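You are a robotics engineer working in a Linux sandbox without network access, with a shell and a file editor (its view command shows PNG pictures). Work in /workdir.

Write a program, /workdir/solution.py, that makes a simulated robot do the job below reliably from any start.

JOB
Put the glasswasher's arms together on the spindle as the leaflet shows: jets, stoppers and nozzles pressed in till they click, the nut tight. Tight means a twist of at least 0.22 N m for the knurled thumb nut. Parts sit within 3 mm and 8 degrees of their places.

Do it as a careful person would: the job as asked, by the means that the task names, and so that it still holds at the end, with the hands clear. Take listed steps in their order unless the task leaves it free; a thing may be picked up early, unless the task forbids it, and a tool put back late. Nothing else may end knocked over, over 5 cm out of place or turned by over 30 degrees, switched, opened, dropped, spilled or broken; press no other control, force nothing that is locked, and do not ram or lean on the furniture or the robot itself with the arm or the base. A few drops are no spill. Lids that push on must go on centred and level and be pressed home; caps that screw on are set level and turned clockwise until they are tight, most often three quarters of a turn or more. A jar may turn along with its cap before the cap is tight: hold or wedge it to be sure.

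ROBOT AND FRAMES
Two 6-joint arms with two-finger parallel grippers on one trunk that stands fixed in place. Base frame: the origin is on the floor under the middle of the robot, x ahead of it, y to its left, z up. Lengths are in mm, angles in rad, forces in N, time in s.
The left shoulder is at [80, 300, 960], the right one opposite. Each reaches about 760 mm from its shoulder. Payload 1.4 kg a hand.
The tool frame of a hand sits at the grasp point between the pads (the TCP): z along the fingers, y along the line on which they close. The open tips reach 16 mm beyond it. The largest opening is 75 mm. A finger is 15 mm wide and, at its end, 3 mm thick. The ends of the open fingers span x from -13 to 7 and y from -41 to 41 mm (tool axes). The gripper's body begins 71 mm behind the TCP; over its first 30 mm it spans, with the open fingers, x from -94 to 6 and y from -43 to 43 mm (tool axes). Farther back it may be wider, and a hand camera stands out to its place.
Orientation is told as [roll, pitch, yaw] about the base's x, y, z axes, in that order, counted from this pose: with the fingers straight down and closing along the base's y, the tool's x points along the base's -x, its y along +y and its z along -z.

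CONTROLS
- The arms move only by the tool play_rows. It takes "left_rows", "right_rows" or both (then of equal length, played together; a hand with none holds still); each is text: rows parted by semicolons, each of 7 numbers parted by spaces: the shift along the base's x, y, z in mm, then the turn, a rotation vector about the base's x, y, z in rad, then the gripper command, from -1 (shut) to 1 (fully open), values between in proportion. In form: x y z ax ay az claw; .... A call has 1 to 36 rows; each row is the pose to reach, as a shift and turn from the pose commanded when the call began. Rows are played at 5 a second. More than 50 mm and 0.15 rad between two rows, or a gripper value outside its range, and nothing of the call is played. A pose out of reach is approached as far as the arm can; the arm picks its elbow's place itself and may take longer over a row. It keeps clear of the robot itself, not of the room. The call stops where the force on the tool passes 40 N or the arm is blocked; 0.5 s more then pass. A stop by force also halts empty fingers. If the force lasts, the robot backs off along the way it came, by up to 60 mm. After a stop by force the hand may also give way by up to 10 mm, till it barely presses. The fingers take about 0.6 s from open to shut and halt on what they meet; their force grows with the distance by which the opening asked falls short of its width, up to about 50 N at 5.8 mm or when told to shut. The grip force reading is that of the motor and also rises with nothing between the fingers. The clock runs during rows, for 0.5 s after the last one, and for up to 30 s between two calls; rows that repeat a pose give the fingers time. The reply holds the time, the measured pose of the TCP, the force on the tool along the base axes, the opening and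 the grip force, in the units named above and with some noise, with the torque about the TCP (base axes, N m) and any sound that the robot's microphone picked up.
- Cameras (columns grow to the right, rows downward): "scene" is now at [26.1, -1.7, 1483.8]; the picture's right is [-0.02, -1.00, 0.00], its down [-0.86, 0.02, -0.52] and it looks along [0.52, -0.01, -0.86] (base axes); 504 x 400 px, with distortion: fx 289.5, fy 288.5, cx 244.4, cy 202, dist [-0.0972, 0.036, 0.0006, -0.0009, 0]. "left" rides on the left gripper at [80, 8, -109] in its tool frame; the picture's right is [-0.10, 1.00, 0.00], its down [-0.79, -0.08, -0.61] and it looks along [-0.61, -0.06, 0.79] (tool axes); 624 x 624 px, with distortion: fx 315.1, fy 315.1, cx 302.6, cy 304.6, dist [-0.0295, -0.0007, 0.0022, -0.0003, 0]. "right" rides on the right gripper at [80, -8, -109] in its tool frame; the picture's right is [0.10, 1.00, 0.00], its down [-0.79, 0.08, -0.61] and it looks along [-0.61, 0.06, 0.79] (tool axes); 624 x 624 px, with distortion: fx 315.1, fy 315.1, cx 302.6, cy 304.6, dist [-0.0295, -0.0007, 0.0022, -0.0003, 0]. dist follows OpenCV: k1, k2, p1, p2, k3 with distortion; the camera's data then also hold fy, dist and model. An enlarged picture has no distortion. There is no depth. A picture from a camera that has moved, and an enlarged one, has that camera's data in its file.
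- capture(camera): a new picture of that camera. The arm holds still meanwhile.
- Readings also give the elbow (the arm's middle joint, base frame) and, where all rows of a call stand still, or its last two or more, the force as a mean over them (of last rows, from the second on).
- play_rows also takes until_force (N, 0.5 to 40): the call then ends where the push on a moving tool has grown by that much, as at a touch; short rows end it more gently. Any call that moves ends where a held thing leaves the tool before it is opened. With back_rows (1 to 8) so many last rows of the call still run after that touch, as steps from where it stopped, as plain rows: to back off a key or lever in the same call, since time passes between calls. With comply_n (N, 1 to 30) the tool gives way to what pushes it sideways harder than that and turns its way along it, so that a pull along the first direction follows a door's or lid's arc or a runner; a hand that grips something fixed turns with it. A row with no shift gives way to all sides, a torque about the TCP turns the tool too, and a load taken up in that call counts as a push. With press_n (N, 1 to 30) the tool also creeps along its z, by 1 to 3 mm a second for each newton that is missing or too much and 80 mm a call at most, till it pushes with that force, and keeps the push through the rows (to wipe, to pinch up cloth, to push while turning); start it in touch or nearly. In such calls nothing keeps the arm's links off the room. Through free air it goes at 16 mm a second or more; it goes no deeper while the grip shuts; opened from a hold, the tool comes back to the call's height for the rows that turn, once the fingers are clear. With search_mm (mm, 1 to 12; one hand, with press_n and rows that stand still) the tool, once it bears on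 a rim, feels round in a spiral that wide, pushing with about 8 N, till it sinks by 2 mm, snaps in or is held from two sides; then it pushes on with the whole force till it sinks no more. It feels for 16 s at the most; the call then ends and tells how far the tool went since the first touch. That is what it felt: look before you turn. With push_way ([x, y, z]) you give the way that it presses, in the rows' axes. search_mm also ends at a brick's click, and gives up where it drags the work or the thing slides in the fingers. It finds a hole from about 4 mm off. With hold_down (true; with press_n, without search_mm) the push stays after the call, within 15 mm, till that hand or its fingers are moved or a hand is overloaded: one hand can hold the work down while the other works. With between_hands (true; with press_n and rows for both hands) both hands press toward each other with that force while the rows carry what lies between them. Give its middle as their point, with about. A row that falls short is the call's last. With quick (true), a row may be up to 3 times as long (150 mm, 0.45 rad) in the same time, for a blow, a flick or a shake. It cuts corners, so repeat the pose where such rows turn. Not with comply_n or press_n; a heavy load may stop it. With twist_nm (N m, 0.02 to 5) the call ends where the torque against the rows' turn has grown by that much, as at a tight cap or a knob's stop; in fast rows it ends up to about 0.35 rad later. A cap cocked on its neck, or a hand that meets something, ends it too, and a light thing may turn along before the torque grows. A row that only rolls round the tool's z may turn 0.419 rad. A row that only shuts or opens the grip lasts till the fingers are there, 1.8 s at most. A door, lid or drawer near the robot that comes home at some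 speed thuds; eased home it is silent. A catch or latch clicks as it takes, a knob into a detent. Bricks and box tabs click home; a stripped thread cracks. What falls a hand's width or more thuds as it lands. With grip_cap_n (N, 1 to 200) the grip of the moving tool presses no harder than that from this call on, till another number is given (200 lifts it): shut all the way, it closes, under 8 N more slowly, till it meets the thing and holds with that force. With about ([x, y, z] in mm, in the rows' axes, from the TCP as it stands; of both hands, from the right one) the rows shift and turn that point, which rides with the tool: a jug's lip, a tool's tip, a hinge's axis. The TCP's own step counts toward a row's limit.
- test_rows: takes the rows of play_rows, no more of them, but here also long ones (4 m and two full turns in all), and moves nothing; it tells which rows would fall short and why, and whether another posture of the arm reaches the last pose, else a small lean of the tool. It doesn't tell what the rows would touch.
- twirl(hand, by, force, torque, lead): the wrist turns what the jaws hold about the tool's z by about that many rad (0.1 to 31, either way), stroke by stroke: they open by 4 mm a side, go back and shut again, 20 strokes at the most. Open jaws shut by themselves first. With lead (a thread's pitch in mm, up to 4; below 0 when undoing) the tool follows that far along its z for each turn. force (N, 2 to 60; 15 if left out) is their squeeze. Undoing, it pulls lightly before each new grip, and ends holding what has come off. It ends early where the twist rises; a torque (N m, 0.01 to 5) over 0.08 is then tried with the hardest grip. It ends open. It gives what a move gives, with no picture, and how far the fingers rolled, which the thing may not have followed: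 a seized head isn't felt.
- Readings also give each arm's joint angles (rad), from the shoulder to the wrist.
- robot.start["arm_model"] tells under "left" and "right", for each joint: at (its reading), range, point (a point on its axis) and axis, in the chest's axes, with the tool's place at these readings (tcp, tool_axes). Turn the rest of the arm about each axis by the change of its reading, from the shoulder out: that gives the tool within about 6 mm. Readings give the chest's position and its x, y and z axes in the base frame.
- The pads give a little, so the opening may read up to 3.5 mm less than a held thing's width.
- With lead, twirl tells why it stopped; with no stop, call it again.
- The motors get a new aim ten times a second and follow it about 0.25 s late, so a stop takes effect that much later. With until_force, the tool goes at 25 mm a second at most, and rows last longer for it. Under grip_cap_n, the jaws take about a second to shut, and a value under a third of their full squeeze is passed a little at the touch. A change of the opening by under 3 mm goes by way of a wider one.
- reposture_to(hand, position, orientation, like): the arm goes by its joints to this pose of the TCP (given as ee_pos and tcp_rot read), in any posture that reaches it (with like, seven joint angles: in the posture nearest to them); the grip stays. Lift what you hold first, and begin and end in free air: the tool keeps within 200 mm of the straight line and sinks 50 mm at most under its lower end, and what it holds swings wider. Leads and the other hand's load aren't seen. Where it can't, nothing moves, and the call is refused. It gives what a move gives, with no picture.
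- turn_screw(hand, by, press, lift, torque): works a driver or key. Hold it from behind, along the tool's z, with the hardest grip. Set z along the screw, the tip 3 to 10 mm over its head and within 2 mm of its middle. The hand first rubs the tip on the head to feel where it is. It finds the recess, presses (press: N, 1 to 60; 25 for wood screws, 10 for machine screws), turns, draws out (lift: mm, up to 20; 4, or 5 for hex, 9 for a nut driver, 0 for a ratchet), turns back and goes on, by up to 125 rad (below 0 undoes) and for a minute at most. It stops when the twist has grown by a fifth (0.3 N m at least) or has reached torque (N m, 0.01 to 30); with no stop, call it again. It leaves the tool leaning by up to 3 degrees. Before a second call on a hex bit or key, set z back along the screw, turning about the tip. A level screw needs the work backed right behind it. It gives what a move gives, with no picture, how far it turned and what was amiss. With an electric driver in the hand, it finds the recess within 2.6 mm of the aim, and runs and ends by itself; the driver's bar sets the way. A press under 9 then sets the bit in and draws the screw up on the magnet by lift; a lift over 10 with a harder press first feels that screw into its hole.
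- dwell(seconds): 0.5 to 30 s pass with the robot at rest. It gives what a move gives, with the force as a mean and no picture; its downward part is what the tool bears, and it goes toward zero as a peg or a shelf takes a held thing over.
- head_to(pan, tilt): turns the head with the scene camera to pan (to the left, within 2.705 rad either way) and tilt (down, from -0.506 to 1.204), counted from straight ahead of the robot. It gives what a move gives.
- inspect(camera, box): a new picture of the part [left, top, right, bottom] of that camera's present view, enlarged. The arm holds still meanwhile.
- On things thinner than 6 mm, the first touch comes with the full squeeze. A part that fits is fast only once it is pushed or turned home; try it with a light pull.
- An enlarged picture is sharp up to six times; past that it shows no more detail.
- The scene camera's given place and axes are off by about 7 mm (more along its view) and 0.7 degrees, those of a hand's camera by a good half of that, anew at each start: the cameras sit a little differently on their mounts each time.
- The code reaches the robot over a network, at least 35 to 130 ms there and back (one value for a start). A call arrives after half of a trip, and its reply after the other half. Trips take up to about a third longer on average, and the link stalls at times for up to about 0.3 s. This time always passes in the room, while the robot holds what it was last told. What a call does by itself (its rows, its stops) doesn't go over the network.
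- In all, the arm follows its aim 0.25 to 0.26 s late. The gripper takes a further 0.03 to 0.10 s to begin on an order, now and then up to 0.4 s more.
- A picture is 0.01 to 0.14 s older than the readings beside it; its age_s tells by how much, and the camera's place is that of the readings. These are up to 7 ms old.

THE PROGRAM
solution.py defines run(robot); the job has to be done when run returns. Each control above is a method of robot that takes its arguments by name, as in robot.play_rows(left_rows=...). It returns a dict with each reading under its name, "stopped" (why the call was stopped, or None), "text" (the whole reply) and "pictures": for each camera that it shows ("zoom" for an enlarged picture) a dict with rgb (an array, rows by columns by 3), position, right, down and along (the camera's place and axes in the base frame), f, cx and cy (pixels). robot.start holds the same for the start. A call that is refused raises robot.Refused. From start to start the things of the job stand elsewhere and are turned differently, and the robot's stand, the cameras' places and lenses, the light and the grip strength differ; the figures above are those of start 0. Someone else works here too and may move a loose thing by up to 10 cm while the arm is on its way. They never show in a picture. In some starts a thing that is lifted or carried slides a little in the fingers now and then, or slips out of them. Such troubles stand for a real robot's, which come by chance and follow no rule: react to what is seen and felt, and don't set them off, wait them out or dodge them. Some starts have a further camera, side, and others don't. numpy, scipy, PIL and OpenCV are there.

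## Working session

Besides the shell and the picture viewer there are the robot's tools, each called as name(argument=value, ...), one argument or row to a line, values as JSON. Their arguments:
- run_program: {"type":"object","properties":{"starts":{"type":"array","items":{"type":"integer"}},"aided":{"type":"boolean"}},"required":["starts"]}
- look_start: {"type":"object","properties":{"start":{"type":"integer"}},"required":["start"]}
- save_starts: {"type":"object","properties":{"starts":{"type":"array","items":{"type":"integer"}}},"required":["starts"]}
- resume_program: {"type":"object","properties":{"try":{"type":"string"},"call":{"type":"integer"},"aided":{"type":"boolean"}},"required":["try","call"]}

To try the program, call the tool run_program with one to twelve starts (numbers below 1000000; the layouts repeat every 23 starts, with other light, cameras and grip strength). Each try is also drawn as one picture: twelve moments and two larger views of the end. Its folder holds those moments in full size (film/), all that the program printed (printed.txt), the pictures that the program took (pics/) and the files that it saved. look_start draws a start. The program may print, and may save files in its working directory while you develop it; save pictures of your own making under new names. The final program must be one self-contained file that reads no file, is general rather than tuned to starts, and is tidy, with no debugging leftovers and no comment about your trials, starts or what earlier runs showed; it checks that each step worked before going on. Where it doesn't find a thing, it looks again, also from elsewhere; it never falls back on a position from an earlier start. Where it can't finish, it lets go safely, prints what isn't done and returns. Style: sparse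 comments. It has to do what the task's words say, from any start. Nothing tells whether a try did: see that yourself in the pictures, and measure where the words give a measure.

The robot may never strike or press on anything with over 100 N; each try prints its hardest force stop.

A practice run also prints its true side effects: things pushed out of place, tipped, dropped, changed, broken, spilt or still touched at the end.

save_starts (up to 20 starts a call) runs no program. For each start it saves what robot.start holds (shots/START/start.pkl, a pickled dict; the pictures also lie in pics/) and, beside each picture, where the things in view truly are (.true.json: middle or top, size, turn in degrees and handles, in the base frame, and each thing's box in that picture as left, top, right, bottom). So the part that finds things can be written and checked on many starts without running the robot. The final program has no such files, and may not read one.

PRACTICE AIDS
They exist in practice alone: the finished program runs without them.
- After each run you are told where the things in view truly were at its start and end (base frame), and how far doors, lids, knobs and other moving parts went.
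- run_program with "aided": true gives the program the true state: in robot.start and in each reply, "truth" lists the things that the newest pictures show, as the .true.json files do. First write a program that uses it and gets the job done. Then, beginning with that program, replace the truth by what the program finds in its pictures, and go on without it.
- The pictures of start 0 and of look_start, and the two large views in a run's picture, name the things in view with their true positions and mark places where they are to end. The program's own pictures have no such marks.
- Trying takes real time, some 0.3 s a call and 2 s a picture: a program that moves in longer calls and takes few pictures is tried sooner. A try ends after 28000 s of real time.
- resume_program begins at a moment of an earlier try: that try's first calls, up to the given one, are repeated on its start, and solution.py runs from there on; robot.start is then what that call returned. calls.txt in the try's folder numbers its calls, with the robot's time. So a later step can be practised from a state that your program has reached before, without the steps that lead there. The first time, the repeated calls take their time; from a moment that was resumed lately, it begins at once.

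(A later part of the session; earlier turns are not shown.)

```bash
cd /workdir && cat src/k_plans.py
```

```text
PAD = np.array([(6, 16), (-7, 16), (-18, 1), (-28, -10.5), (6, -10.5)])
HEADINGS = np.arange(-180, 180, 15) * DEG


def pad_point(lean, depth):
    """The point of the tool that lies amid the pads, at a depth above their lowest corner."""
    ahead, up = vec(-np.cos(lean), np.sin(lean)), vec(-np.sin(lean), -np.cos(lean))
    heights = PAD @ up - (PAD @ up).min() - depth
    cuts = [a + (b - a) * p / (p - q)
            for a, b, p, q in zip(PAD, np.roll(PAD, -1, 0), heights, np.roll(heights, -1)) if p * q < 0]
    middle, corner = np.mean(cuts, 0), PAD[heights.argmin()]
    off = (middle - corner) @ ahead
    if abs(lean) > 20 * DEG:
        middle = middle - ahead * (off - np.clip(off, -4, 4))
    return vec(middle[0], 0, middle[1])


def sites(kind, pose):
    """Where a thing can be gripped: point, depth of the fingertips below it, width, headings, cost."""
    low, high = kind.waist
    if not kind.round and not abs(pose[2, 2]) > .7:
        hub = kind.solids[1]
        yield apply(pose, hub.centre) + (hub.high[1] - 9) * UP, 6, hub.high[2], yaw_of(pose) + vec(0, np.pi), 0.
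    elif not kind.round:
        along = yaw_of(pose) + vec(0, np.pi)
        width, hub = 2 * kind.solids[0].high[1], kind.solids[1].high[1]
        height, depth = (11, 7.5) if pose[2, 2] > 0 else (kind.solids[0].low[2] + 6.5, 4)
        for x in (hub + 13, 66, 100)[:3 if kind is WASH else 2]:
            for side in (-1, 1):
                yield apply(pose, [side * x, 0, height]), depth, width, along, kind.weight * x / 65
        for askew in np.unique(np.outer((-1, 1), (0, 7, 12, 17, 24, 33, 42))) * DEG:
            yield apply(pose, [0, 0, height + 1]), depth + 1, 2 * hub, along + askew, .8 + askew ** 2
            if kind is WASH and .2 < abs(askew) < .5 and pose[2, 2] > 0:
                yield apply(pose, [0, 0, 16]), 5.5, 2 * hub, along + askew, 1.2 + askew ** 2
    elif abs(pose[2, 2]) < .7:
        along, depth = np.arctan2(pose[1, 2], pose[0, 2]) + vec(0, np.pi), min(kind.radius - 1.8, 6)
        for shift in (0, 2, 3.5):
            yield apply(pose, [0, 0, (low + high) / 2 + shift]), depth, 2 * kind.radius, along, shift / 5
        yield apply(pose, kind.centre), depth, kind.height, along + np.pi / 2, 1.
    else:
        ends = sorted(apply(pose, [(0, 0, low), (0, 0, high)]), key=lambda point: point[2])
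        depth = min(high - low - 5, 8)
        yield ends[1] + (3.3 + (high - low) // 20 * 4) * unit(ends[0] - ends[1]), depth, 2 * kind.radius, HEADINGS, 0.


def towing_sites(kind, pose):
    for ring in kind.solids[2:]:
        yield apply(pose, ring.centre + 1.2 * UP), 2.8, 2 * ring.high[1], HEADINGS, abs(ring.centre[0]) / 100


def squeezed(kind, hold, site):
    """How a thing that lies thus between the pads sits once they have shut on a point of it."""
    hold = hold.copy()
    point, axis = apply(hold, site), hold[:3, 2]
    hold[:3, :3] = tip_onto(axis, unit(axis * ([0, 1, 0] if abs(axis[1]) > .7 else [1, 0, 1]))) @ hold[:3, :3]
    return moved(hold, point * [1, 0, 1] - apply(hold, site))


class Grasp:
    def __init__(self, hand, thing, pose, tool, pinch, width, cost):
        self.hand, self.thing, self.pose = hand, thing, pose
        self.tool, self.pinch, self.width, self.cost = tool, pinch, width, cost
        self.site = apply(inverse(pose) @ tool, pinch)
        self.hold = squeezed(thing.kind, inverse(tool) @ pose, self.site)
        self.opening = self.lift = None


class Goal:
    """Where a thing is to go. It comes down from rise above there and may be let go up to drop above there."""

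    play = 3.5  # how far each finger opens to let go
    retreat = 0.  # how far the fingers then draw back before they rise
    spare = 0.  # how much reach the arm needs beyond it
    leans = (-np.pi, np.pi)

    def __init__(self, kind, poses, rise=30., drop=0.):
        self.kind, self.poses, self.rise, self.drop = kind, poses, rise, drop

    def tools(self, hold):
        """The tool's poses that would put the held thing there, each with a cost of its own."""
        tools = [pose @ inverse(hold) for pose in self.poses]
        if self.kind.round:
            centre, tool = self.poses[0][:3, 3], tools[0]
            headings = HEADINGS - np.arctan2(-tool[0, 1], tool[1, 1]) if abs(tool[2, 1]) < .5 else []
            tools = [level(centre, heading) @ level(-centre) @ tool for heading in headings]
        return [(0., tool) for tool in tools]


class Insertion(Goal):
    """A seat, which the fingers must come at fairly steeply."""

    spare, leans = 10., (-15 * DEG, 56 * DEG)


class Stopover(Goal):
    """A free place on the table. A round part may be set down there a little aslant."""

    play = 7.

    def tools(self, hold):
        if not self.kind.round:
            return super().tools(hold)
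        rest, tools = self.poses[0], []
        upright = rest[2, 2] > .7
        for lean in np.arange(-40, 53, 3) * DEG:
            axis = tool_axes(0, lean) @ hold[:3, 2]
            slant = (np.arccos(np.clip(axis[2], -1, 1)) - tilt_of(rest)) / DEG / (8 if upright else 25)
            if abs(slant) < 1:
                for heading in HEADINGS if upright else [np.angle(complex(*rest[:2, 2]) / complex(*axis[:2]))]:
                    tool = frame(tool_axes(heading, lean))
                    shift = apply(rest, self.kind.centre) - apply(tool @ hold, self.kind.centre)
                    shift[2] = TABLE - (self.kind.skin @ (tool @ hold)[2, :3]).min() - (tool @ hold)[2, 3]
                    tools.append((3 * slant ** 2, moved(tool, shift)))
        return tools


class Rollover(Goal):
    """A free place where an arm is set down on edge, so that it tips on by a quarter turn."""

    play, retreat = 2.5, 30.


def posture_cost(hand, tool):
    """How awkward a pose is for the arm; None if it is plainly out of reach."""
    q = hand.chain.angles(frame(tool[:3, :3], tool[:3, 3] - hand.chain.errors[:3]))
    if q is None or (room := hand.chain.room(q)) < -.15:
        return None
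    lean = np.arccos(np.clip(-tool[2, 2], -1, 1))
    return (lean / .6) ** 2 * .5 + .3 * q[5] ** 2 + 5 * (max(lean - .8, 0) + max(.3 - room, 0) + max(.9 - q[2], 0))


def hidden(hand, scene, tool, point):
    """Whether something stands between a hand's camera and a point."""
    eye = hand.camera_at(tool).eye
    return scene.clearance(np.linspace(eye, point + 22 * unit(eye - point), 30), within=5.) < 2


class Planner:
    """Chooses the hand, the grip and the way of putting down. A bold one also tries crooked grips and tight spots."""

    LEANS = vec(0, 12, 22, 30, 38, 45, 49, 52, -12, -22) * DEG
    BACKWARD = vec(-33, -28) * DEG

    def __init__(self, hands, scene, shunned=(), bold=False):
        self.hands, self.scene, self.shunned, self.bold = hands, scene, shunned, bold
        self.known_grasps, self.known_costs, self.known_puts = {}, {}, {}

    def grasps(self, thing, where=sites):
        """The grasps of a thing that seem within reach, the easiest first."""
        if (thing, where) not in self.known_grasps:
            self.known_grasps[thing, where] = sorted(self.all_grasps(thing, where), key=lambda grasp: grasp.cost)
        return self.known_grasps[thing, where]

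    def all_grasps(self, thing, where):
        kind = thing.kind
        leans = self.LEANS if thing.upright else np.r_[self.LEANS, self.BACKWARD]
        rolls, offsets, swivels = [0], [0], [0]
        if self.bold and kind.round and abs(thing.pose[2, 2]) > .7:
            rolls, offsets = (-24, -12, 0, 12, 24), (-3, 0, 3)
        elif self.bold and kind.round:
            rolls, swivels = (-16, 0, 16), (-28, -14, 0, 14, 28)
        for pose in [thing.pose] + [flipped(kind, thing.pose)] * (kind is SLEEVE and not thing.upright):
            for (point, depth, width, headings, cost), lean, offset in product(where(kind, pose), leans, offsets):
                pinch = pad_point(lean, depth) + offset * vec(-np.cos(lean), 0, np.sin(lean))
                for hand, heading, swivel, roll in product(self.hands, headings, swivels, rolls):
                    axes = tool_axes(heading + swivel * DEG, lean, roll * DEG)
                    tool = frame(axes, point - axes @ pinch)
                    if (awkward := posture_cost(hand, tool)) is not None:
                        failed = sum(norm(off[:3]) < 12 and norm(off[3:]) < .4
                                     for off in (gap(tool, other) for other in self.shunned))
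                        extra = awkward + 2 * failed + (abs(roll) + abs(swivel)) / 40 + abs(offset) / 6
                        yield Grasp(hand, thing, pose, tool, pinch, width, cost + extra)

    def tightness(self, grasp):
        """The cost of a grasp's tight spots, or None if it cannot be had."""
        if grasp not in self.known_costs:
            self.known_costs[grasp] = self.check_grasp(grasp)
        return self.known_costs[grasp]

    def check_grasp(self, grasp):
        """Also fills in how far the fingers open and from where they come."""
        hand, tool, kind = grasp.hand, grasp.tool, grasp.thing.kind
        others = self.scene.without(grasp.thing)
        least = -.7 if self.bold else .7
        if hand.clearance(others, tool, grasp.width + 6) < least or (q := hand.chain.reach(tool)) is None:
            return None
        for play in (7, 4.5, 3):
            grasp.opening = grasp.width + 2 * play
            room = hand.clearance(others, tool, grasp.opening, q)
            if room > (1.4 if play > 3 else least):
                break
        else:
            return None
        if hand.clearance(Scene([grasp.thing]), tool, grasp.opening, table=False) < .3:
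            return None
        if not kind.round:
            points, ways, _ = gripper_skin()
            shut = apply(inverse(grasp.hold), points + grasp.width * ways)
            beside = [solid for solid in kind.solids[:2] if 2 * solid.high[1] != grasp.width]
            if any(solid.distance(shut).min() < 1.5 for solid in beside):
                return None
        for way in (UP, unit(UP - tool[:3, 2]), -tool[:3, 2], unit(UP * .3 - tool[:3, 2] * [1, 1, 0])):
            grasp.lift = 4 * UP + 36 * way
            poses = [moved(tool, grasp.lift * share) for share in (1, .3, .6)]
            if hand.chain.reach(poses[0]) is None:
                continue
            rooms = [hand.clearance(others, pose, grasp.opening) for pose in poses]
            dragged = min(others.clearance(apply(pose @ grasp.hold, kind.skin)) for pose in poses)
            if min(rooms) > min(room, 2) - .3 and dragged > -1:
                blind = hidden(hand, others, poses[0], apply(tool, [0, 0, 10]))
                cramped = max(1.8 - room, 0) * (1 + 2 * self.bold) + max(8 - rooms[0], 0) / 4
                return (7 - play) / 4 + cramped + 1.5 * blind + .3 * (way is not UP)
        return None

    def check_put(self, hand, thing, hold, width, tool, goal):
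        """The cost of putting down with this pose of the tool, and the height of letting go; or None."""
        key = (hand.side, goal, *(tool[:3] * [50, 50, 50, 2]).round().ravel())
        if key not in self.known_puts:
            self.known_puts[key] = None
            others = self.scene.without(thing)
            lowest, tightest = None, 15.
            for height in np.linspace(goal.rise, 0, int(goal.rise / 9) + 1):
                pose = moved(tool, height * UP)
                q = hand.chain.reach(pose)
                room = -1 if q is None else hand.clearance(others, pose, width + 2 * goal.play, q)
                if room < (.4 if height == 0 else 1.5) - .8 * self.bold:
                    break
                lowest, tightest = height, min(tightest, room + 5 * (height == 0))
            if lowest is not None and lowest <= goal.drop and hand.has_spare(tool, goal.spare / (1 + 2 * self.bold)):
                above = moved(tool, max(goal.rise - 15, 0) * UP)
                blind = hidden(hand, others, above, (above @ hold)[:3, 3])
                falling = lowest / 25 + 2 * (lowest > 0 and not thing.kind.round)
                self.known_puts[key] = falling + max(6 - tightest, 0) / 3 + 2 * blind, lowest
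        return self.known_puts[key]

    def put(self, hand, thing, hold, width, goal, bound=np.inf):
        """The best (cost, pose of the tool at the goal, height of letting go), or None."""
        low, high = goal.leans + self.bold * vec(-7, 7) * DEG
        options = [(cost + awkward, tool) for cost, tool in goal.tools(hold)
                   if low <= lean_of(tool) <= high and (awkward := posture_cost(hand, tool)) is not None]
        best = None
        for cost, tool in sorted(options, key=lambda option: option[0]):
            if cost >= bound:
                break
            checked = self.check_put(hand, thing, hold, width, tool, goal)
            if checked and cost + checked[0] < bound:
                bound = cost + checked[0]
                best = bound, tool, checked[1]
        return best

    def move(self, things, goal, bound=np.inf):
        """The best (cost, grasp) that takes one of the things to the goal, or anywhere if there is none; or None."""
        best, puts = None, {}
        for grasp in sorted((grasp for thing in things for grasp in self.grasps(thing)), key=lambda grasp: grasp.cost):
            if grasp.cost >= bound:
                break
            if self.known_costs.get(grasp, 0) is None:
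                continue
            shape = grasp.hold[:3] * [50, 50, 50, 2]
            key = (grasp.hand.side, *shape[:, 2 * grasp.thing.kind.round:].round().ravel())
            if key not in puts:
                puts[key] = self.put(grasp.hand, grasp.thing, grasp.hold, grasp.width, goal, bound - grasp.cost) if goal else [0.]
            if puts[key] is None or grasp.cost + puts[key][0] >= bound or self.tightness(grasp) is None:
                continue
            if (cost := grasp.cost + self.tightness(grasp) + puts[key][0]) < bound:
                bound, best = cost, (cost, grasp)
        return best

    def onward(self, thing, pose, goal):
        """What move would tell if the thing lay at another pose."""
        there = Thing(thing.kind, pose)
        return Planner(self.hands, self.scene.without(thing).plus(there)).move([there], goal)

    def stopovers(self, thing, spots, way="upright"):
        """Places to set a thing down, spread over the roomiest of these spots."""
        kind, others = thing.kind, self.scene.without(thing)
        rooms = np.min([other.distance(spots + height * UP, 110.) for other in others.things for height in (6, 45)], 0)
        radial = np.min([norm((spots - hand.chain.shoulder)[:, :2]) for hand in self.hands], 0)
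        merits = rooms - np.maximum(radial - 400, 0) / 4 - np.abs(spots[:, 1]) / 12
        merits[(rooms < min(kind.radius + 18, 40)) | (spots[:, 0] < (0 if kind.round else 350))] = -np.inf
        while merits.max() > -np.inf:
            spot = spots[merits.argmax()]
            merits[norm(spots - spot) < 55] = -np.inf
            if not kind.round:
                rolls = {"upright": [0], "lying": [110, -110] if thing.pose[2, 2] < -.7 else [28, -28]}[way]
                for yaw in vec(0, 25, -25, 50, -50, 75, -75, 90) * DEG:
                    if others.clearance(apply(level(spot, yaw), kind.skin), table=False) > 10:
                        poses = [resting(kind, spot, yaw + end, roll=roll * DEG) for end in (0, np.pi) for roll in rolls]
                        yield (Stopover if way == "upright" else Rollover)(kind, poses)
            elif way == "upright":
                yield Stopover(kind, [level(spot)])
            else:
                for yaw in vec(0, 180, 40, -40, 140, -140, 90, -90) * DEG:
                    yield Stopover(kind, [resting(kind, spot, yaw, np.pi / 2)])

    def relay(self, thing, goal, spots, future):
        """The best (cost, grasp, stopover) that brings a thing nearer to its goal; or None.

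        The stopover stays clear of what the future scene holds. A part may be laid down there for the sake
        of a steeper grasp, or so that it can be stood up next time. An overturned arm is rolled on.
        """
        if self.move([thing], None) is None:
            return None
        kind, later = thing.kind, Planner(self.hands, future)
        if kind.round:
            ways = [("upright", True, 14), ("lying", True, 32)] + [("lying", False, 32)] * (not thing.upright)
        else:
            ways = [("upright", True, 40)] if thing.pose[2, 2] > .7 else [("lying", False, 60)]
        for way, direct, count in ways:
            found = []
            for stopover in islice((later if kind.round else self).stopovers(thing, spots, way), count):
                if first := self.move([thing], stopover):
                    rest = stopover.poses[0]
                    spot = np.r_[apply(rest, kind.centre)[:2], TABLE]
                    if direct:
                        second = (self if goal else later).onward(thing, rest, goal)
                    else:
                        second = self.onward(thing, rest, Stopover(kind, [level(spot)])) if kind.round else [0.]
                    if second:
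                        found.append((first[0] + second[0], first[1], stopover))
                if len(found) == 4:
                    break
            if found:
                return min(found, key=lambda option: option[0])
        return None

    def tow(self, thing, goal):
        """A grasp on a socket, and the change of place that draws a far arm to where it can be lifted; or None."""
        others = self.scene.without(thing)
        grasps = (grasp for grasp in self.grasps(thing, towing_sites) if self.tightness(grasp) is not None)
        for grasp in islice(grasps, 6):
            site = apply(grasp.tool, grasp.pinch)
            ways = sorted(product((40, 70, 110), (0, .7, -.7), (0, .3, -.3, .6, -.6)), key=lambda w: w[0] + 150 * abs(w[2]))
            for length, aside, yaw in ways:
                shift = length * turn(aside * UP) @ grasp.hand.inward(site)
                changes = [level(site + share * shift, share * yaw) @ level(-site) for share in np.linspace(1, .1, 10)]
                if all(grasp.hand.chain.reach(change @ grasp.tool) is not None
                       and others.clearance(apply(change @ thing.pose, thing.kind.skin), table=False) > 8
                       and grasp.hand.clearance(others, change @ grasp.tool, grasp.opening) > 4 for change in changes):
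                    if self.onward(thing, changes[0] @ thing.pose, goal):
                        return grasp, changes[::-1]
        return None

    def touches(self, thing, rolls=(0,)):
        """Each hand, pose and fingertip point with which the shut fingers seem to reach a part's top, the easiest first."""
        top, options = thing.top, []
        for hand, heading, lean, roll in product(self.hands, HEADINGS, self.LEANS, rolls):
            axes, tip = tool_axes(heading, lean, roll * DEG), pad_point(lean, .3) - [0, 2.8 * np.sign(roll), 0]
            tool = frame(axes, top - axes @ tip)
            if (awkward := posture_cost(hand, tool)) is not None:
                change = gap(tool, hand.pose)
                options.append((awkward + abs(roll) / 30 + (norm(change[:3]) > 100) + norm(change[3:]) / 2, hand, tool, tip))
        return [option[1:] for option in sorted(options, key=lambda option: option[0])]

    def press(self, thing):
        """The hand, pose and fingertip point with which to press on a plug."""
        others = self.scene.without(thing)
        for hand, tool, tip in self.touches(thing):
            if (hand.has_spare(tool, Insertion.spare) and hand.fits(others, [tool, moved(tool, 20 * UP)], 0, 2)
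                    and not hidden(hand, others, tool, thing.middle)):
                return hand, tool, tip
        raise Trouble("no room to press on it")

    def drag(self, thing):
        """The hand, pose and fingertip point with which to draw a part out of a nook, and its shift; or None."""
        others, skin = self.scene.without(thing), apply(thing.pose, thing.kind.skin)
        touches = [(hand, tool, tip) for hand, tool, tip in self.touches(thing, (0, 25, -25, 40, -40, 50, -50, 60, -60))
                   if hand.fits(others, [moved(tool, -2 * UP)], 0, 0)]

        def merit(shift):
            place = thing.middle + shift
            remoteness = min(norm(place - hand.chain.shoulder) for hand in self.hands)
            room = others.clearance(place[None] + 20 * UP, within=40., table=False)
            return 100 * bool(self.onward(thing, moved(thing.pose, shift), None)) + room - remoteness / 2

        shifts = [shift for shift in circle(35, 0, count=12)
                  if all(others.clearance(skin + share * shift + UP) > -1 for share in (1, .66, .33))]
        for shift, margin in product(sorted(shifts, key=merit, reverse=True)[:4], (5, 3, 1.5, 0)):
            for hand, tool, tip in touches:
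                steps = (-2 * UP, shift - 3 * UP, shift / 2 - 3 * UP, 20 * UP, shift + 20 * UP)
                if hand.fits(others, [moved(tool, step) for step in steps], 0, margin):
                    return hand, tool, tip, shift
        return None

    def blockers(self, things, goal):
        """Loose parts that stand in the way of moving one of the things, the nearest first."""
        loose = [other for other in self.scene.loose() if other not in things]
        bare = Planner(self.hands, self.scene.without(*loose))
        plan = bare.move(things, goal) or bare.move(things, None)
        if plan is None:
            return []
        grasp = plan[1]
        tools = [grasp.tool, moved(grasp.tool, grasp.lift / 2)]
        if goal and (put := bare.put(grasp.hand, grasp.thing, grasp.hold, grasp.width, goal)):
            tools.append(moved(put[1], put[2] * UP))
        rooms = [min(grasp.hand.clearance(Scene([other]), tool, grasp.opening, table=False) for tool in tools)
                 for other in loose]
        return [loose[k] for k in np.argsort(rooms) if rooms[k] < 3]
```

```bash
cd /workdir && cat src/g_arm.py src/j_hand.py src/h_scene.py
```

```text
class Arm:
    """Moves one arm. Each motor trails its command by a lag of friction, and each link its motor by some play."""

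    STIFFNESS = vec(80, 80, 80, 10, 10, 10)  # N m per rad
    BAND = vec(6, 22, 15, 14, 10, 11) / 1000

    def __init__(self, robot, side):
        self.robot, self.side = robot, side
        self.chain = Chain(robot.start["arm_model"][side], np.array(robot.start["chest position"]))
        self.ahead, self.behind = self.BAND.copy(), -self.BAND  # the lags, which are learnt on the way
        self.motors = np.array(robot.start[side + "_joint angles"])[JOINTS]
        self.claw, self.play, self.bend, self.lost = 1., np.zeros(6), 0., False
        self.clicks = []  # 1 for each plug heard to snap in, -1 for each heard to pop out
        self.weight, self.spot = 0., np.zeros(3)  # what the tool carries, and where on it that and any push act
        self.read(robot.start)
        self.aim = self.motors

    @property
    def slack(self):
        return np.maximum(-self.chain.errors[46:], 1e-5)

    @property
    def q(self):
        return self.motors - self.slack * self.play

    @property
    def pose(self):
        return self.chain.true_tool(self.q)

    @property
    def clicked(self):
        return self.clicks[-1:] == [1]

    def listen(self, reply):
        self.clicks += [1 if word == "snap" else -1 for word in re.findall("snap|pop", str(reply.get("heard")))]
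        return reply

    def pass_through(self, motors):
        self.play = np.clip(self.play + (motors - self.motors) / self.slack, -1, 1)
        self.motors = motors

    def read(self, reply):
        roll, pitch, yaw = reply[self.side + "_tcp_rot"]
        axes = turn(yaw * UP) @ turn([0, pitch, 0]) @ turn([roll, 0, 0]) @ TOOL_DOWN
        joints = np.array(reply[self.side + "_joint angles"])[JOINTS]
        finer = self.chain.solve(frame(axes, reply[self.side + "_ee_pos"]))
        self.pass_through(joints if finer is None or np.abs(finer - joints).max() > .05 else finer)
        self.opening = reply[self.side + "_opening"]
        self.force = np.array(reply.get(self.side + "_mean force", reply[self.side + "_ft_force"]))
        self.torque = np.array(reply[self.side + "_torque"])
        self.reply = self.listen(reply)

    def wait(self, seconds):
        self.read(self.robot.dwell(seconds=seconds))

    def send(self, aims, claw=None, **options):
        """Plays commanded joint angles as rows; tells why the call was stopped, if it was."""
        self.claw = self.claw if claw is None else claw
        for first in range(0, len(aims), 36):
            origin = self.chain.forward(self.aim)
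            rows = [[*gap(self.chain.forward(aim), origin), self.claw] for aim in aims[first:first + 36]]
            text = "; ".join(" ".join(f"{value:.5f}" for value in row) for row in rows)
            self.read(self.robot.play_rows(**{self.side + "_rows": text}, **options))
            self.aim = aims[first + len(rows) - 1]
            self.lost |= any("out of reach" in key for key in self.reply)
            if self.reply["stopped"]:
                self.aim, self.bend, self.lost = self.motors, 0., True
                break
        return self.reply["stopped"]

    def resync(self):
        """After a stop the command is no longer known; this sets it anew."""
        if self.lost:
            pose = self.chain.forward(self.motors)
            angles = Rotation.from_matrix(pose[:3, :3] @ TOOL_DOWN).as_euler("xyz")
            try:
                self.listen(self.robot.reposture_to(hand=self.side, position=pose[:3, 3].tolist(),
                                                    orientation=angles.tolist(), like=np.insert(self.motors, 2, 0).tolist()))
                self.aim, self.bend, self.lost = self.motors, 0., False
                self.wait(.5)
            except self.robot.Refused:
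                pass

    def rows_to(self, start, end, step):
        """Even joint steps in which the tool goes no farther than step."""
        count = int(np.abs(end - start)[:3].max() / .12) + 1
        while True:
            path = np.linspace(start, end, count + 1)
            poses = [self.chain.forward(q) for q in path]
            worst = max(max(norm(g[:3]) / step, norm(g[3:]) / .14) for g in map(gap, poses[1:], poses))
            if worst <= 1:
                return list(path[1:])
            count = max(count + 1, int(count * worst))

    def follow(self, path, step=45., rest=2, pause=False, free=True, push=0., **options):
        """Takes the links through these angles, each led by its lag, and eases out. A joint that stays is unloaded."""
        self.resync()
        aims, start, last, way = [self.aim], self.motors, self.q, np.zeros(6)
        for q in path:
            moves = np.abs(q - last) > .0007
            if pause and not moves.any() and q is not path[-1]:
                continue
            way, last = np.where(moves, np.sign(q - last), way), np.where(moves, q, last)
            lead = np.select([way > 0, way < 0], [self.ahead, self.behind], (self.ahead + self.behind) / 2)
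            bend = self.bending(q) * (self.weight - push)
            if len(aims) == 1 and step < 45:
                aims += self.rows_to(self.aim, start + .85 * lead + (self.bend if push else bend), 45.)
            elif pause and len(aims) > 1:
                aims += [aims[-1]]
            motors = np.where(way, last + self.slack * way, start)
            aims += self.rows_to(aims[-1], motors + lead + bend, step)
            if q is not path[-1]:
                self.pass_through(motors)
        aims[-1:] = [aims[-1] + share * (aims[-2] - aims[-1]) for share in (.4, .1, 0)]
        self.bend = bend
        stopped = self.send(aims[1:] + aims[-1:] * rest, **options)
        lag = self.aim - self.motors - bend
        LAGS.append((self.side, start, self.motors, way, lag, step, free, self.ahead.copy(), self.behind.copy()))  #dev
        if free and not self.lost:
            slid = (np.abs(self.motors - start) > .003) | (way * lag > way * lead)
            learn = (.7 if step < 5 else .35) * slid * (way * lag > 0) * (np.abs(lag) < 3 * self.BAND)
            self.ahead += learn * (way > 0) * (lag - self.ahead)
            self.behind += learn * (way < 0) * (lag - self.behind)
        return stopped

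    def jacobian(self, point, q=None):
        _, axes, points, _ = self.chain.true_walk(self.q if q is None else q, 0.)
        return np.c_[np.cross(axes, point - points), axes].T

    def near_angles(self, goal, point):
        """Angles that bring a point of the tool to its place at the goal and spare the wrist small changes."""
        q = self.chain.reach(goal, -.02)
        if q is None:
            raise Trouble("out of reach")
        spared = (np.abs(q - self.q) < .012) & (np.arange(6) >= 4)
        q = np.where(spared, self.q, q)
        miss = apply(goal, point) - apply(self.chain.true_tool(q), point)
        q[:3] += np.linalg.solve(self.jacobian(apply(goal, point), q)[:3, :3], miss)
        return q

    def nudge(self, goal, point=(0, 0, 0), step=3., **options):
        return self.follow([self.near_angles(goal, point)], step, **options)

    def swing(self, place, q=None):
        """How a place on the tool moves with the base, the shoulder and the wrist's pitch."""
        return self.jacobian(place, q)[:3, [0, 1, 3]]

    def line_up(self, point, target, within, tries=6):
        """Trims base and wrist till a swing of the shoulder alone would take a point of the tool to the target."""
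        for left in range(tries, -1, -1):
            place = apply(self.pose, point)
            slopes = self.swing(place)
            change = np.linalg.solve(slopes, target - place)
            misses = np.abs(change) * norm(np.cross(slopes.T, unit(slopes[:, 1])))
            note("    line_up", misses * np.sign(change), "height", place[2] - target[2])  #dev
            if misses.max() < within * (1.5 - left / tries / 2) or not left:
                return misses.max()
            change *= misses > .6 * within
            height = (place + slopes @ change - target)[2]
            change[1] = (5 - height) / slopes[2, 1] * (height < 2.5)
            self.follow([self.q + np.insert(change, [2, 3, 3], 0)], 6., 1)

    def swing_by(self, point, rise, **options):
        """Raises or lowers a point of the tool with the shoulder alone."""
        self.follow([self.q + np.eye(6)[1] * rise / self.swing(apply(self.pose, point))[2, 1]], 5., 1, **options)

    def bending(self, q):
        """How far each joint yields to a newton that pushes the spot up."""
        return self.jacobian(apply(self.chain.true_tool(q), self.spot), q)[2] / self.STIFFNESS / 1000

    def give(self):
        """How far the spot then yields."""
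        return 1000 * self.bending(self.q) ** 2 @ self.STIFFNESS

    def push(self, goal, force):
        """Bears down with a force, bending each joint just as far as that takes."""
        return self.follow([self.near_angles(goal, self.spot)], 12., free=False, push=force)

    def relax(self):
        """Takes the command back to where the joints are, so that the tool presses no more."""
        self.follow([self.q], 20., 1, free=False)

    def line(self, end, start=None, step=15.):
        """Joint angles along a straight line of the true tool."""
        start = self.pose if start is None else start
        whole = gap(end, start)
        count = int(max(norm(whole[:3]) / step, norm(whole[3:]) / .1)) + 1
        path = [self.chain.reach(moved(start, *np.split(whole * k / count, 2)), -.02) for k in range(1, count + 1)]
        if any(q is None for q in path):
            raise Trouble("out of reach")
        return path

    def glide(self, end, step=20., **options):
        return self.follow(self.line(end, step=step), step, **options)

    def set_opening(self, opening, **options):
        self.send([self.aim] * 2, float(np.clip(opening / 37.5 - 1, -1, 1)), **options)

    def look(self, window=None):
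        """A picture of the hand camera, or of a window of its view."""
        if window is None:
            data = self.listen(self.robot.capture(camera=self.side))["pictures"][self.side]
        else:
            data = self.listen(self.robot.inspect(camera=self.side, box=window))["pictures"]["zoom"]
        picture = Picture(data, self.side, self.motors, self.play, self.opening)
        self.chain.place(picture)
        return picture


class Hand(Arm):
    """An arm that knows what it holds and keeps clear of the things in the scene."""

    def __init__(self, robot, side):
        super().__init__(robot, side)
        self.held = self.hold = self.lens = None  # hold: the held thing's pose in the tool frame
        self.pinch, self.width = np.zeros(3), 60.
        self.home = frame(tool_axes(0, 0), [260, SIDES[side] * 480, 1000])

    @property
    def foot(self):
        return apply(self.pose, self.spot)

    def send(self, aims, claw=None, **options):
        stopped = super().send(aims, claw, **options)
        if self.held and (self.opening < self.width - 5 or "left the tool" in str(stopped)):
            raise Missing(self.release())
        return stopped

    def inward(self, point):
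        return unit((self.chain.shoulder - point) * [1, 1, 0])

    def take(self, thing, hold, pinch, width):
        self.held, self.hold, self.pinch, self.width = thing, hold, pinch, width
        self.spot = hold[:3, 3]

    def release(self):
        thing, self.held, self.weight = self.held, None, 0.
        thing.pose, self.spot = self.pose @ self.hold, self.pinch
        return thing

    def clearance(self, scene, tool, opening, q=None, within=15., table=True):
        points, ways, berth = gripper_skin()
        room = scene.clearance(apply(tool, points + opening * ways), berth, within + 4, table)
        if q is None:
            return room
        joints = self.chain.walk(q)[2]
        wrist = [joints[3], (joints[2] + 3 * joints[3]) / 4, joints[4] + 20 * unit(joints[4] - joints[5])]
        return min(room, scene.clearance(np.array(wrist), 50., within + 50))

    def has_spare(self, tool, length):
        """Whether the arm could reach that much farther out."""
        return self.chain.reach(moved(tool, -length * self.inward(tool[:3, 3])), 0.) is not None

    def fits(self, scene, tools, opening, margin):
        """Whether the tool reaches all these poses with room to spare."""
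        return all(self.clearance(scene, tool, opening) > margin and (q := self.chain.reach(tool)) is not None
                   and self.clearance(scene, tool, opening, q) > margin for tool in tools)

    def room_at(self, scene, q, within=25.):
        tool = self.chain.true_tool(q)
        room = self.clearance(scene, tool, self.opening, q, within)
        if self.held:
            room = min(room, scene.clearance(apply(tool @ self.hold, self.held.kind.skin), 0., within))
        return room

    def lifted(self, q, height):
        """Angles for the tool raised to a height, drawn toward the shoulder if need be."""
        pose = self.chain.true_tool(q)
        if pose[2, 3] > height - 5:
            return q
        for back in (0, 15, 35, 60, 90):
            raised = self.chain.reach(moved(pose, (height - pose[2, 3]) * UP + back * self.inward(pose[:3, 3])), .01)
            if raised is not None:
                return raised
        return None

    def is_clear(self, scene, path):
        """Whether a path keeps its distance, which may taper toward both ends."""
        lever = 100 + (self.held.kind.radius if self.held else 0)
        samples = [path[0]]
        for a, b in zip(path, path[1:]):
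            step = gap(self.chain.forward(b), self.chain.forward(a))
            length = max(norm(step[:3]) + lever * norm(step[3:]), 250 * np.abs(b - a)[:3].max())
            samples += list(np.linspace(a, b, int(length / 12) + 2)[1:])
        tools = np.array([self.chain.forward(q)[:3, 3] for q in samples])
        first, last = (self.room_at(scene, q) - 1.5 for q in (path[0], path[-1]))
        wanted = np.minimum(16, np.minimum(first + .06 * norm(tools - tools[0]), last + .06 * norm(tools - tools[-1])))
        order = np.argsort(np.arange(len(samples)) % 4, kind="stable")
        return all(self.room_at(scene, samples[k]) >= wanted[k] for k in order)

    def way_up(self, scene, q):
        """A clear way up from these angles, which may first go aside; or None."""
        for aside in (np.zeros(3), *circle(35, 25, count=6), *circle(80, 40, count=6)):
            via = self.chain.reach(moved(self.chain.true_tool(q), aside), -.01)
            if via is not None and (top := self.lifted(via, 950)) is not None and self.is_clear(scene, [q, via, top]):
                return [via, top]
        return None

    def routes(self, scene, goal):
        yield [goal]
        start, end = (self.chain.true_tool(q)[:3, 3] for q in (self.q, goal))
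        for height in (820, 860, 905, 950, 1000):
            up, over = self.lifted(self.q, height), self.lifted(goal, height)
            if up is None or over is None or height < min(start[2], end[2]) + 5:
                continue
            yield [up, over, goal]
            for share in (1., .5, 0.):
                tucked = (up + over) / 2 if share == .5 else (up if share else over).copy()
                tucked[0], tucked[5] = (up[0] + over[0]) / 2, up[5] + (1 - share) * (over[5] - up[5])
                pose = self.chain.true_tool(tucked)
                pose[:3, 3] += 90 * self.inward(pose[:3, 3])
                if (tucked := self.chain.reach(pose)) is not None:
                    yield [up, tucked, over, goal]
        if (up := self.way_up(scene, self.q)) and (down := self.way_up(scene, goal)):
            yield [*up, *down[::-1], goal]

    def travel(self, scene, pose):
        """Goes to a pose by the lowest way that is clear."""
        self.resync()
        goal = self.chain.reach(pose, -.01)
        if goal is None:
            raise Trouble("out of reach")
        scene = scene.without(self.held)
        for route in self.routes(scene, goal):
            if self.is_clear(scene, [self.q, *route]):
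                if self.follow(route, 40., pause=True):
                    raise Trouble("stopped on the way")
                return
        raise Trouble("no clear way")

    def rise(self, height):
        """Goes straight up, or else up and back."""
        for back in (0, .3, .8) if height > 1 else ():
            try:
                return self.glide(moved(self.pose, height * (UP + back * self.inward(self.foot))), 12., free=not self.held)
            except Missing:
                raise
            except Trouble:
                continue

    def settle_at(self, goal, point=(0, 0, 0), within=.6, tries=7):
        """Nudges till a point of the tool is where it would be at the goal; tells the miss that is left."""
        for tried in range(tries):
            if norm(apply(goal, point) - apply(self.pose, point)) < within * (1 + tried / tries):
                break
            self.nudge(goal, point)
        return apply(self.pose, point) - apply(goal, point)

    def look(self, window=None):
        picture = super().look(window)
        if self.lens is not None:
            picture.white = self.lens.white
        return picture

    def camera_at(self, tool):
        """What the camera would be with the tool at this pose."""
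        camera = copy(self.lens)
        camera.pose, camera.tool = tool @ inverse(self.lens.tool) @ self.lens.pose, tool
        return camera

    def zoom(self, point, radius):
        camera = self.camera_at(self.pose)
        half = np.clip(radius * camera.f / max(camera.local(point)[2], 1), 52, 300)
        centre = np.clip(camera.project(point), half, camera.size - 1 - half)
        return self.look([int(value) for value in (*(centre - half), *(centre + half))])


class Thing:
    def __init__(self, kind, pose):
        self.kind, self.pose = kind, pose
        self.fitted = False

    @property
    def middle(self):
        return apply(self.pose, self.kind.centre)

    @property
    def top(self):
        return np.r_[self.middle[:2], apply(self.pose, self.kind.skin)[:, 2].max()]

    @property
    def upright(self):
        return tilt_of(self.pose) < 25 * DEG

    def distance(self, points, within=30.):
        """Each point's distance from the thing, exact only up to within."""
        local = apply(inverse(self.pose), points)
        result = np.full(len(points), within)
        near = np.flatnonzero((np.abs(local - self.kind.centre) < self.kind.half + within).all(1))
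        if len(near):
            local = local[near]
            low, high = local.min(0) - within, local.max(0) + within
            for solid in self.kind.solids:
                if (solid.low < high).all() and (solid.high > low).all():
                    result[near] = np.minimum(result[near], solid.distance(local))
        return result


class Scene:
    """What is known of the things on the table."""

    def __init__(self, things=None):
        self.things = [Thing(PLATFORM, np.eye(4))] if things is None else things

    def of(self, *kinds):
        return [thing for thing in self.things if thing.kind in kinds]

    def loose(self, *kinds):
        return [thing for thing in self.of(*kinds or PARTS) if not thing.fitted]

    def without(self, *things):
        return Scene([thing for thing in self.things if thing not in things])

    def plus(self, *things):
        return Scene(self.things + list(things))

    def ground(self, points):
        """Height of the table, the stand's plates or the rack under each point."""
        height = np.full(points.shape[:-1], TABLE)
        for thing in self.of(STAND, RACK):
            local = apply(inverse(thing.pose), points)[..., :2]
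            for solid in thing.kind.solids[:2]:
                height[(np.abs(local) < solid.high[:2]).all(-1)] = TABLE + solid.high[2]
        return height

    def clearance(self, points, berth=0., within=15., table=True):
        """The least distance of these points from the table and the things, less their berth."""
        gaps = np.minimum(points[:, 2] - TABLE, within) if table else np.full(len(points), within)
        low, high = points.min(0), points.max(0)
        for thing in self.things:
            centre = apply(thing.pose, thing.kind.centre)
            reach = np.abs(thing.pose[:3, :3]) @ thing.kind.half + within
            if (centre - reach < high).all() and (centre + reach > low).all():
                gaps = np.minimum(gaps, thing.distance(points, within))
        return (gaps - berth).min()

    def views(self, pictures, point, radius, most=6):
        """The nearest pictures that show this place, each with what may stand in the way."""
        views = []
        for picture in sorted(pictures, key=lambda p: norm(p.eye - point)):
            depth = picture.local(point)[2]
            if depth < 40 or not picture.shows(picture.project(point), 8 - max(radius - 25, 0) * picture.f / depth):
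                continue
            hiding = [(gripper(picture.opening)[:-2], picture.tool)]
            ray = np.linspace(picture.eye, point, 60)
            hiding += [(thing.kind.solids, thing.pose) for thing in self.things
                       if thing.distance(ray, radius + 6).min() < radius + 5]
            around = point + vec((0, 0, 4), (.6, 0, 0), (-.6, 0, 0), (0, .6, 0), (0, -.6, 0)) * [radius, radius, 1]
            if in_sight(picture, around, hiding).sum() >= 3:
                views.append((picture, hiding))
            if len(views) == most:
                break
        return views
```

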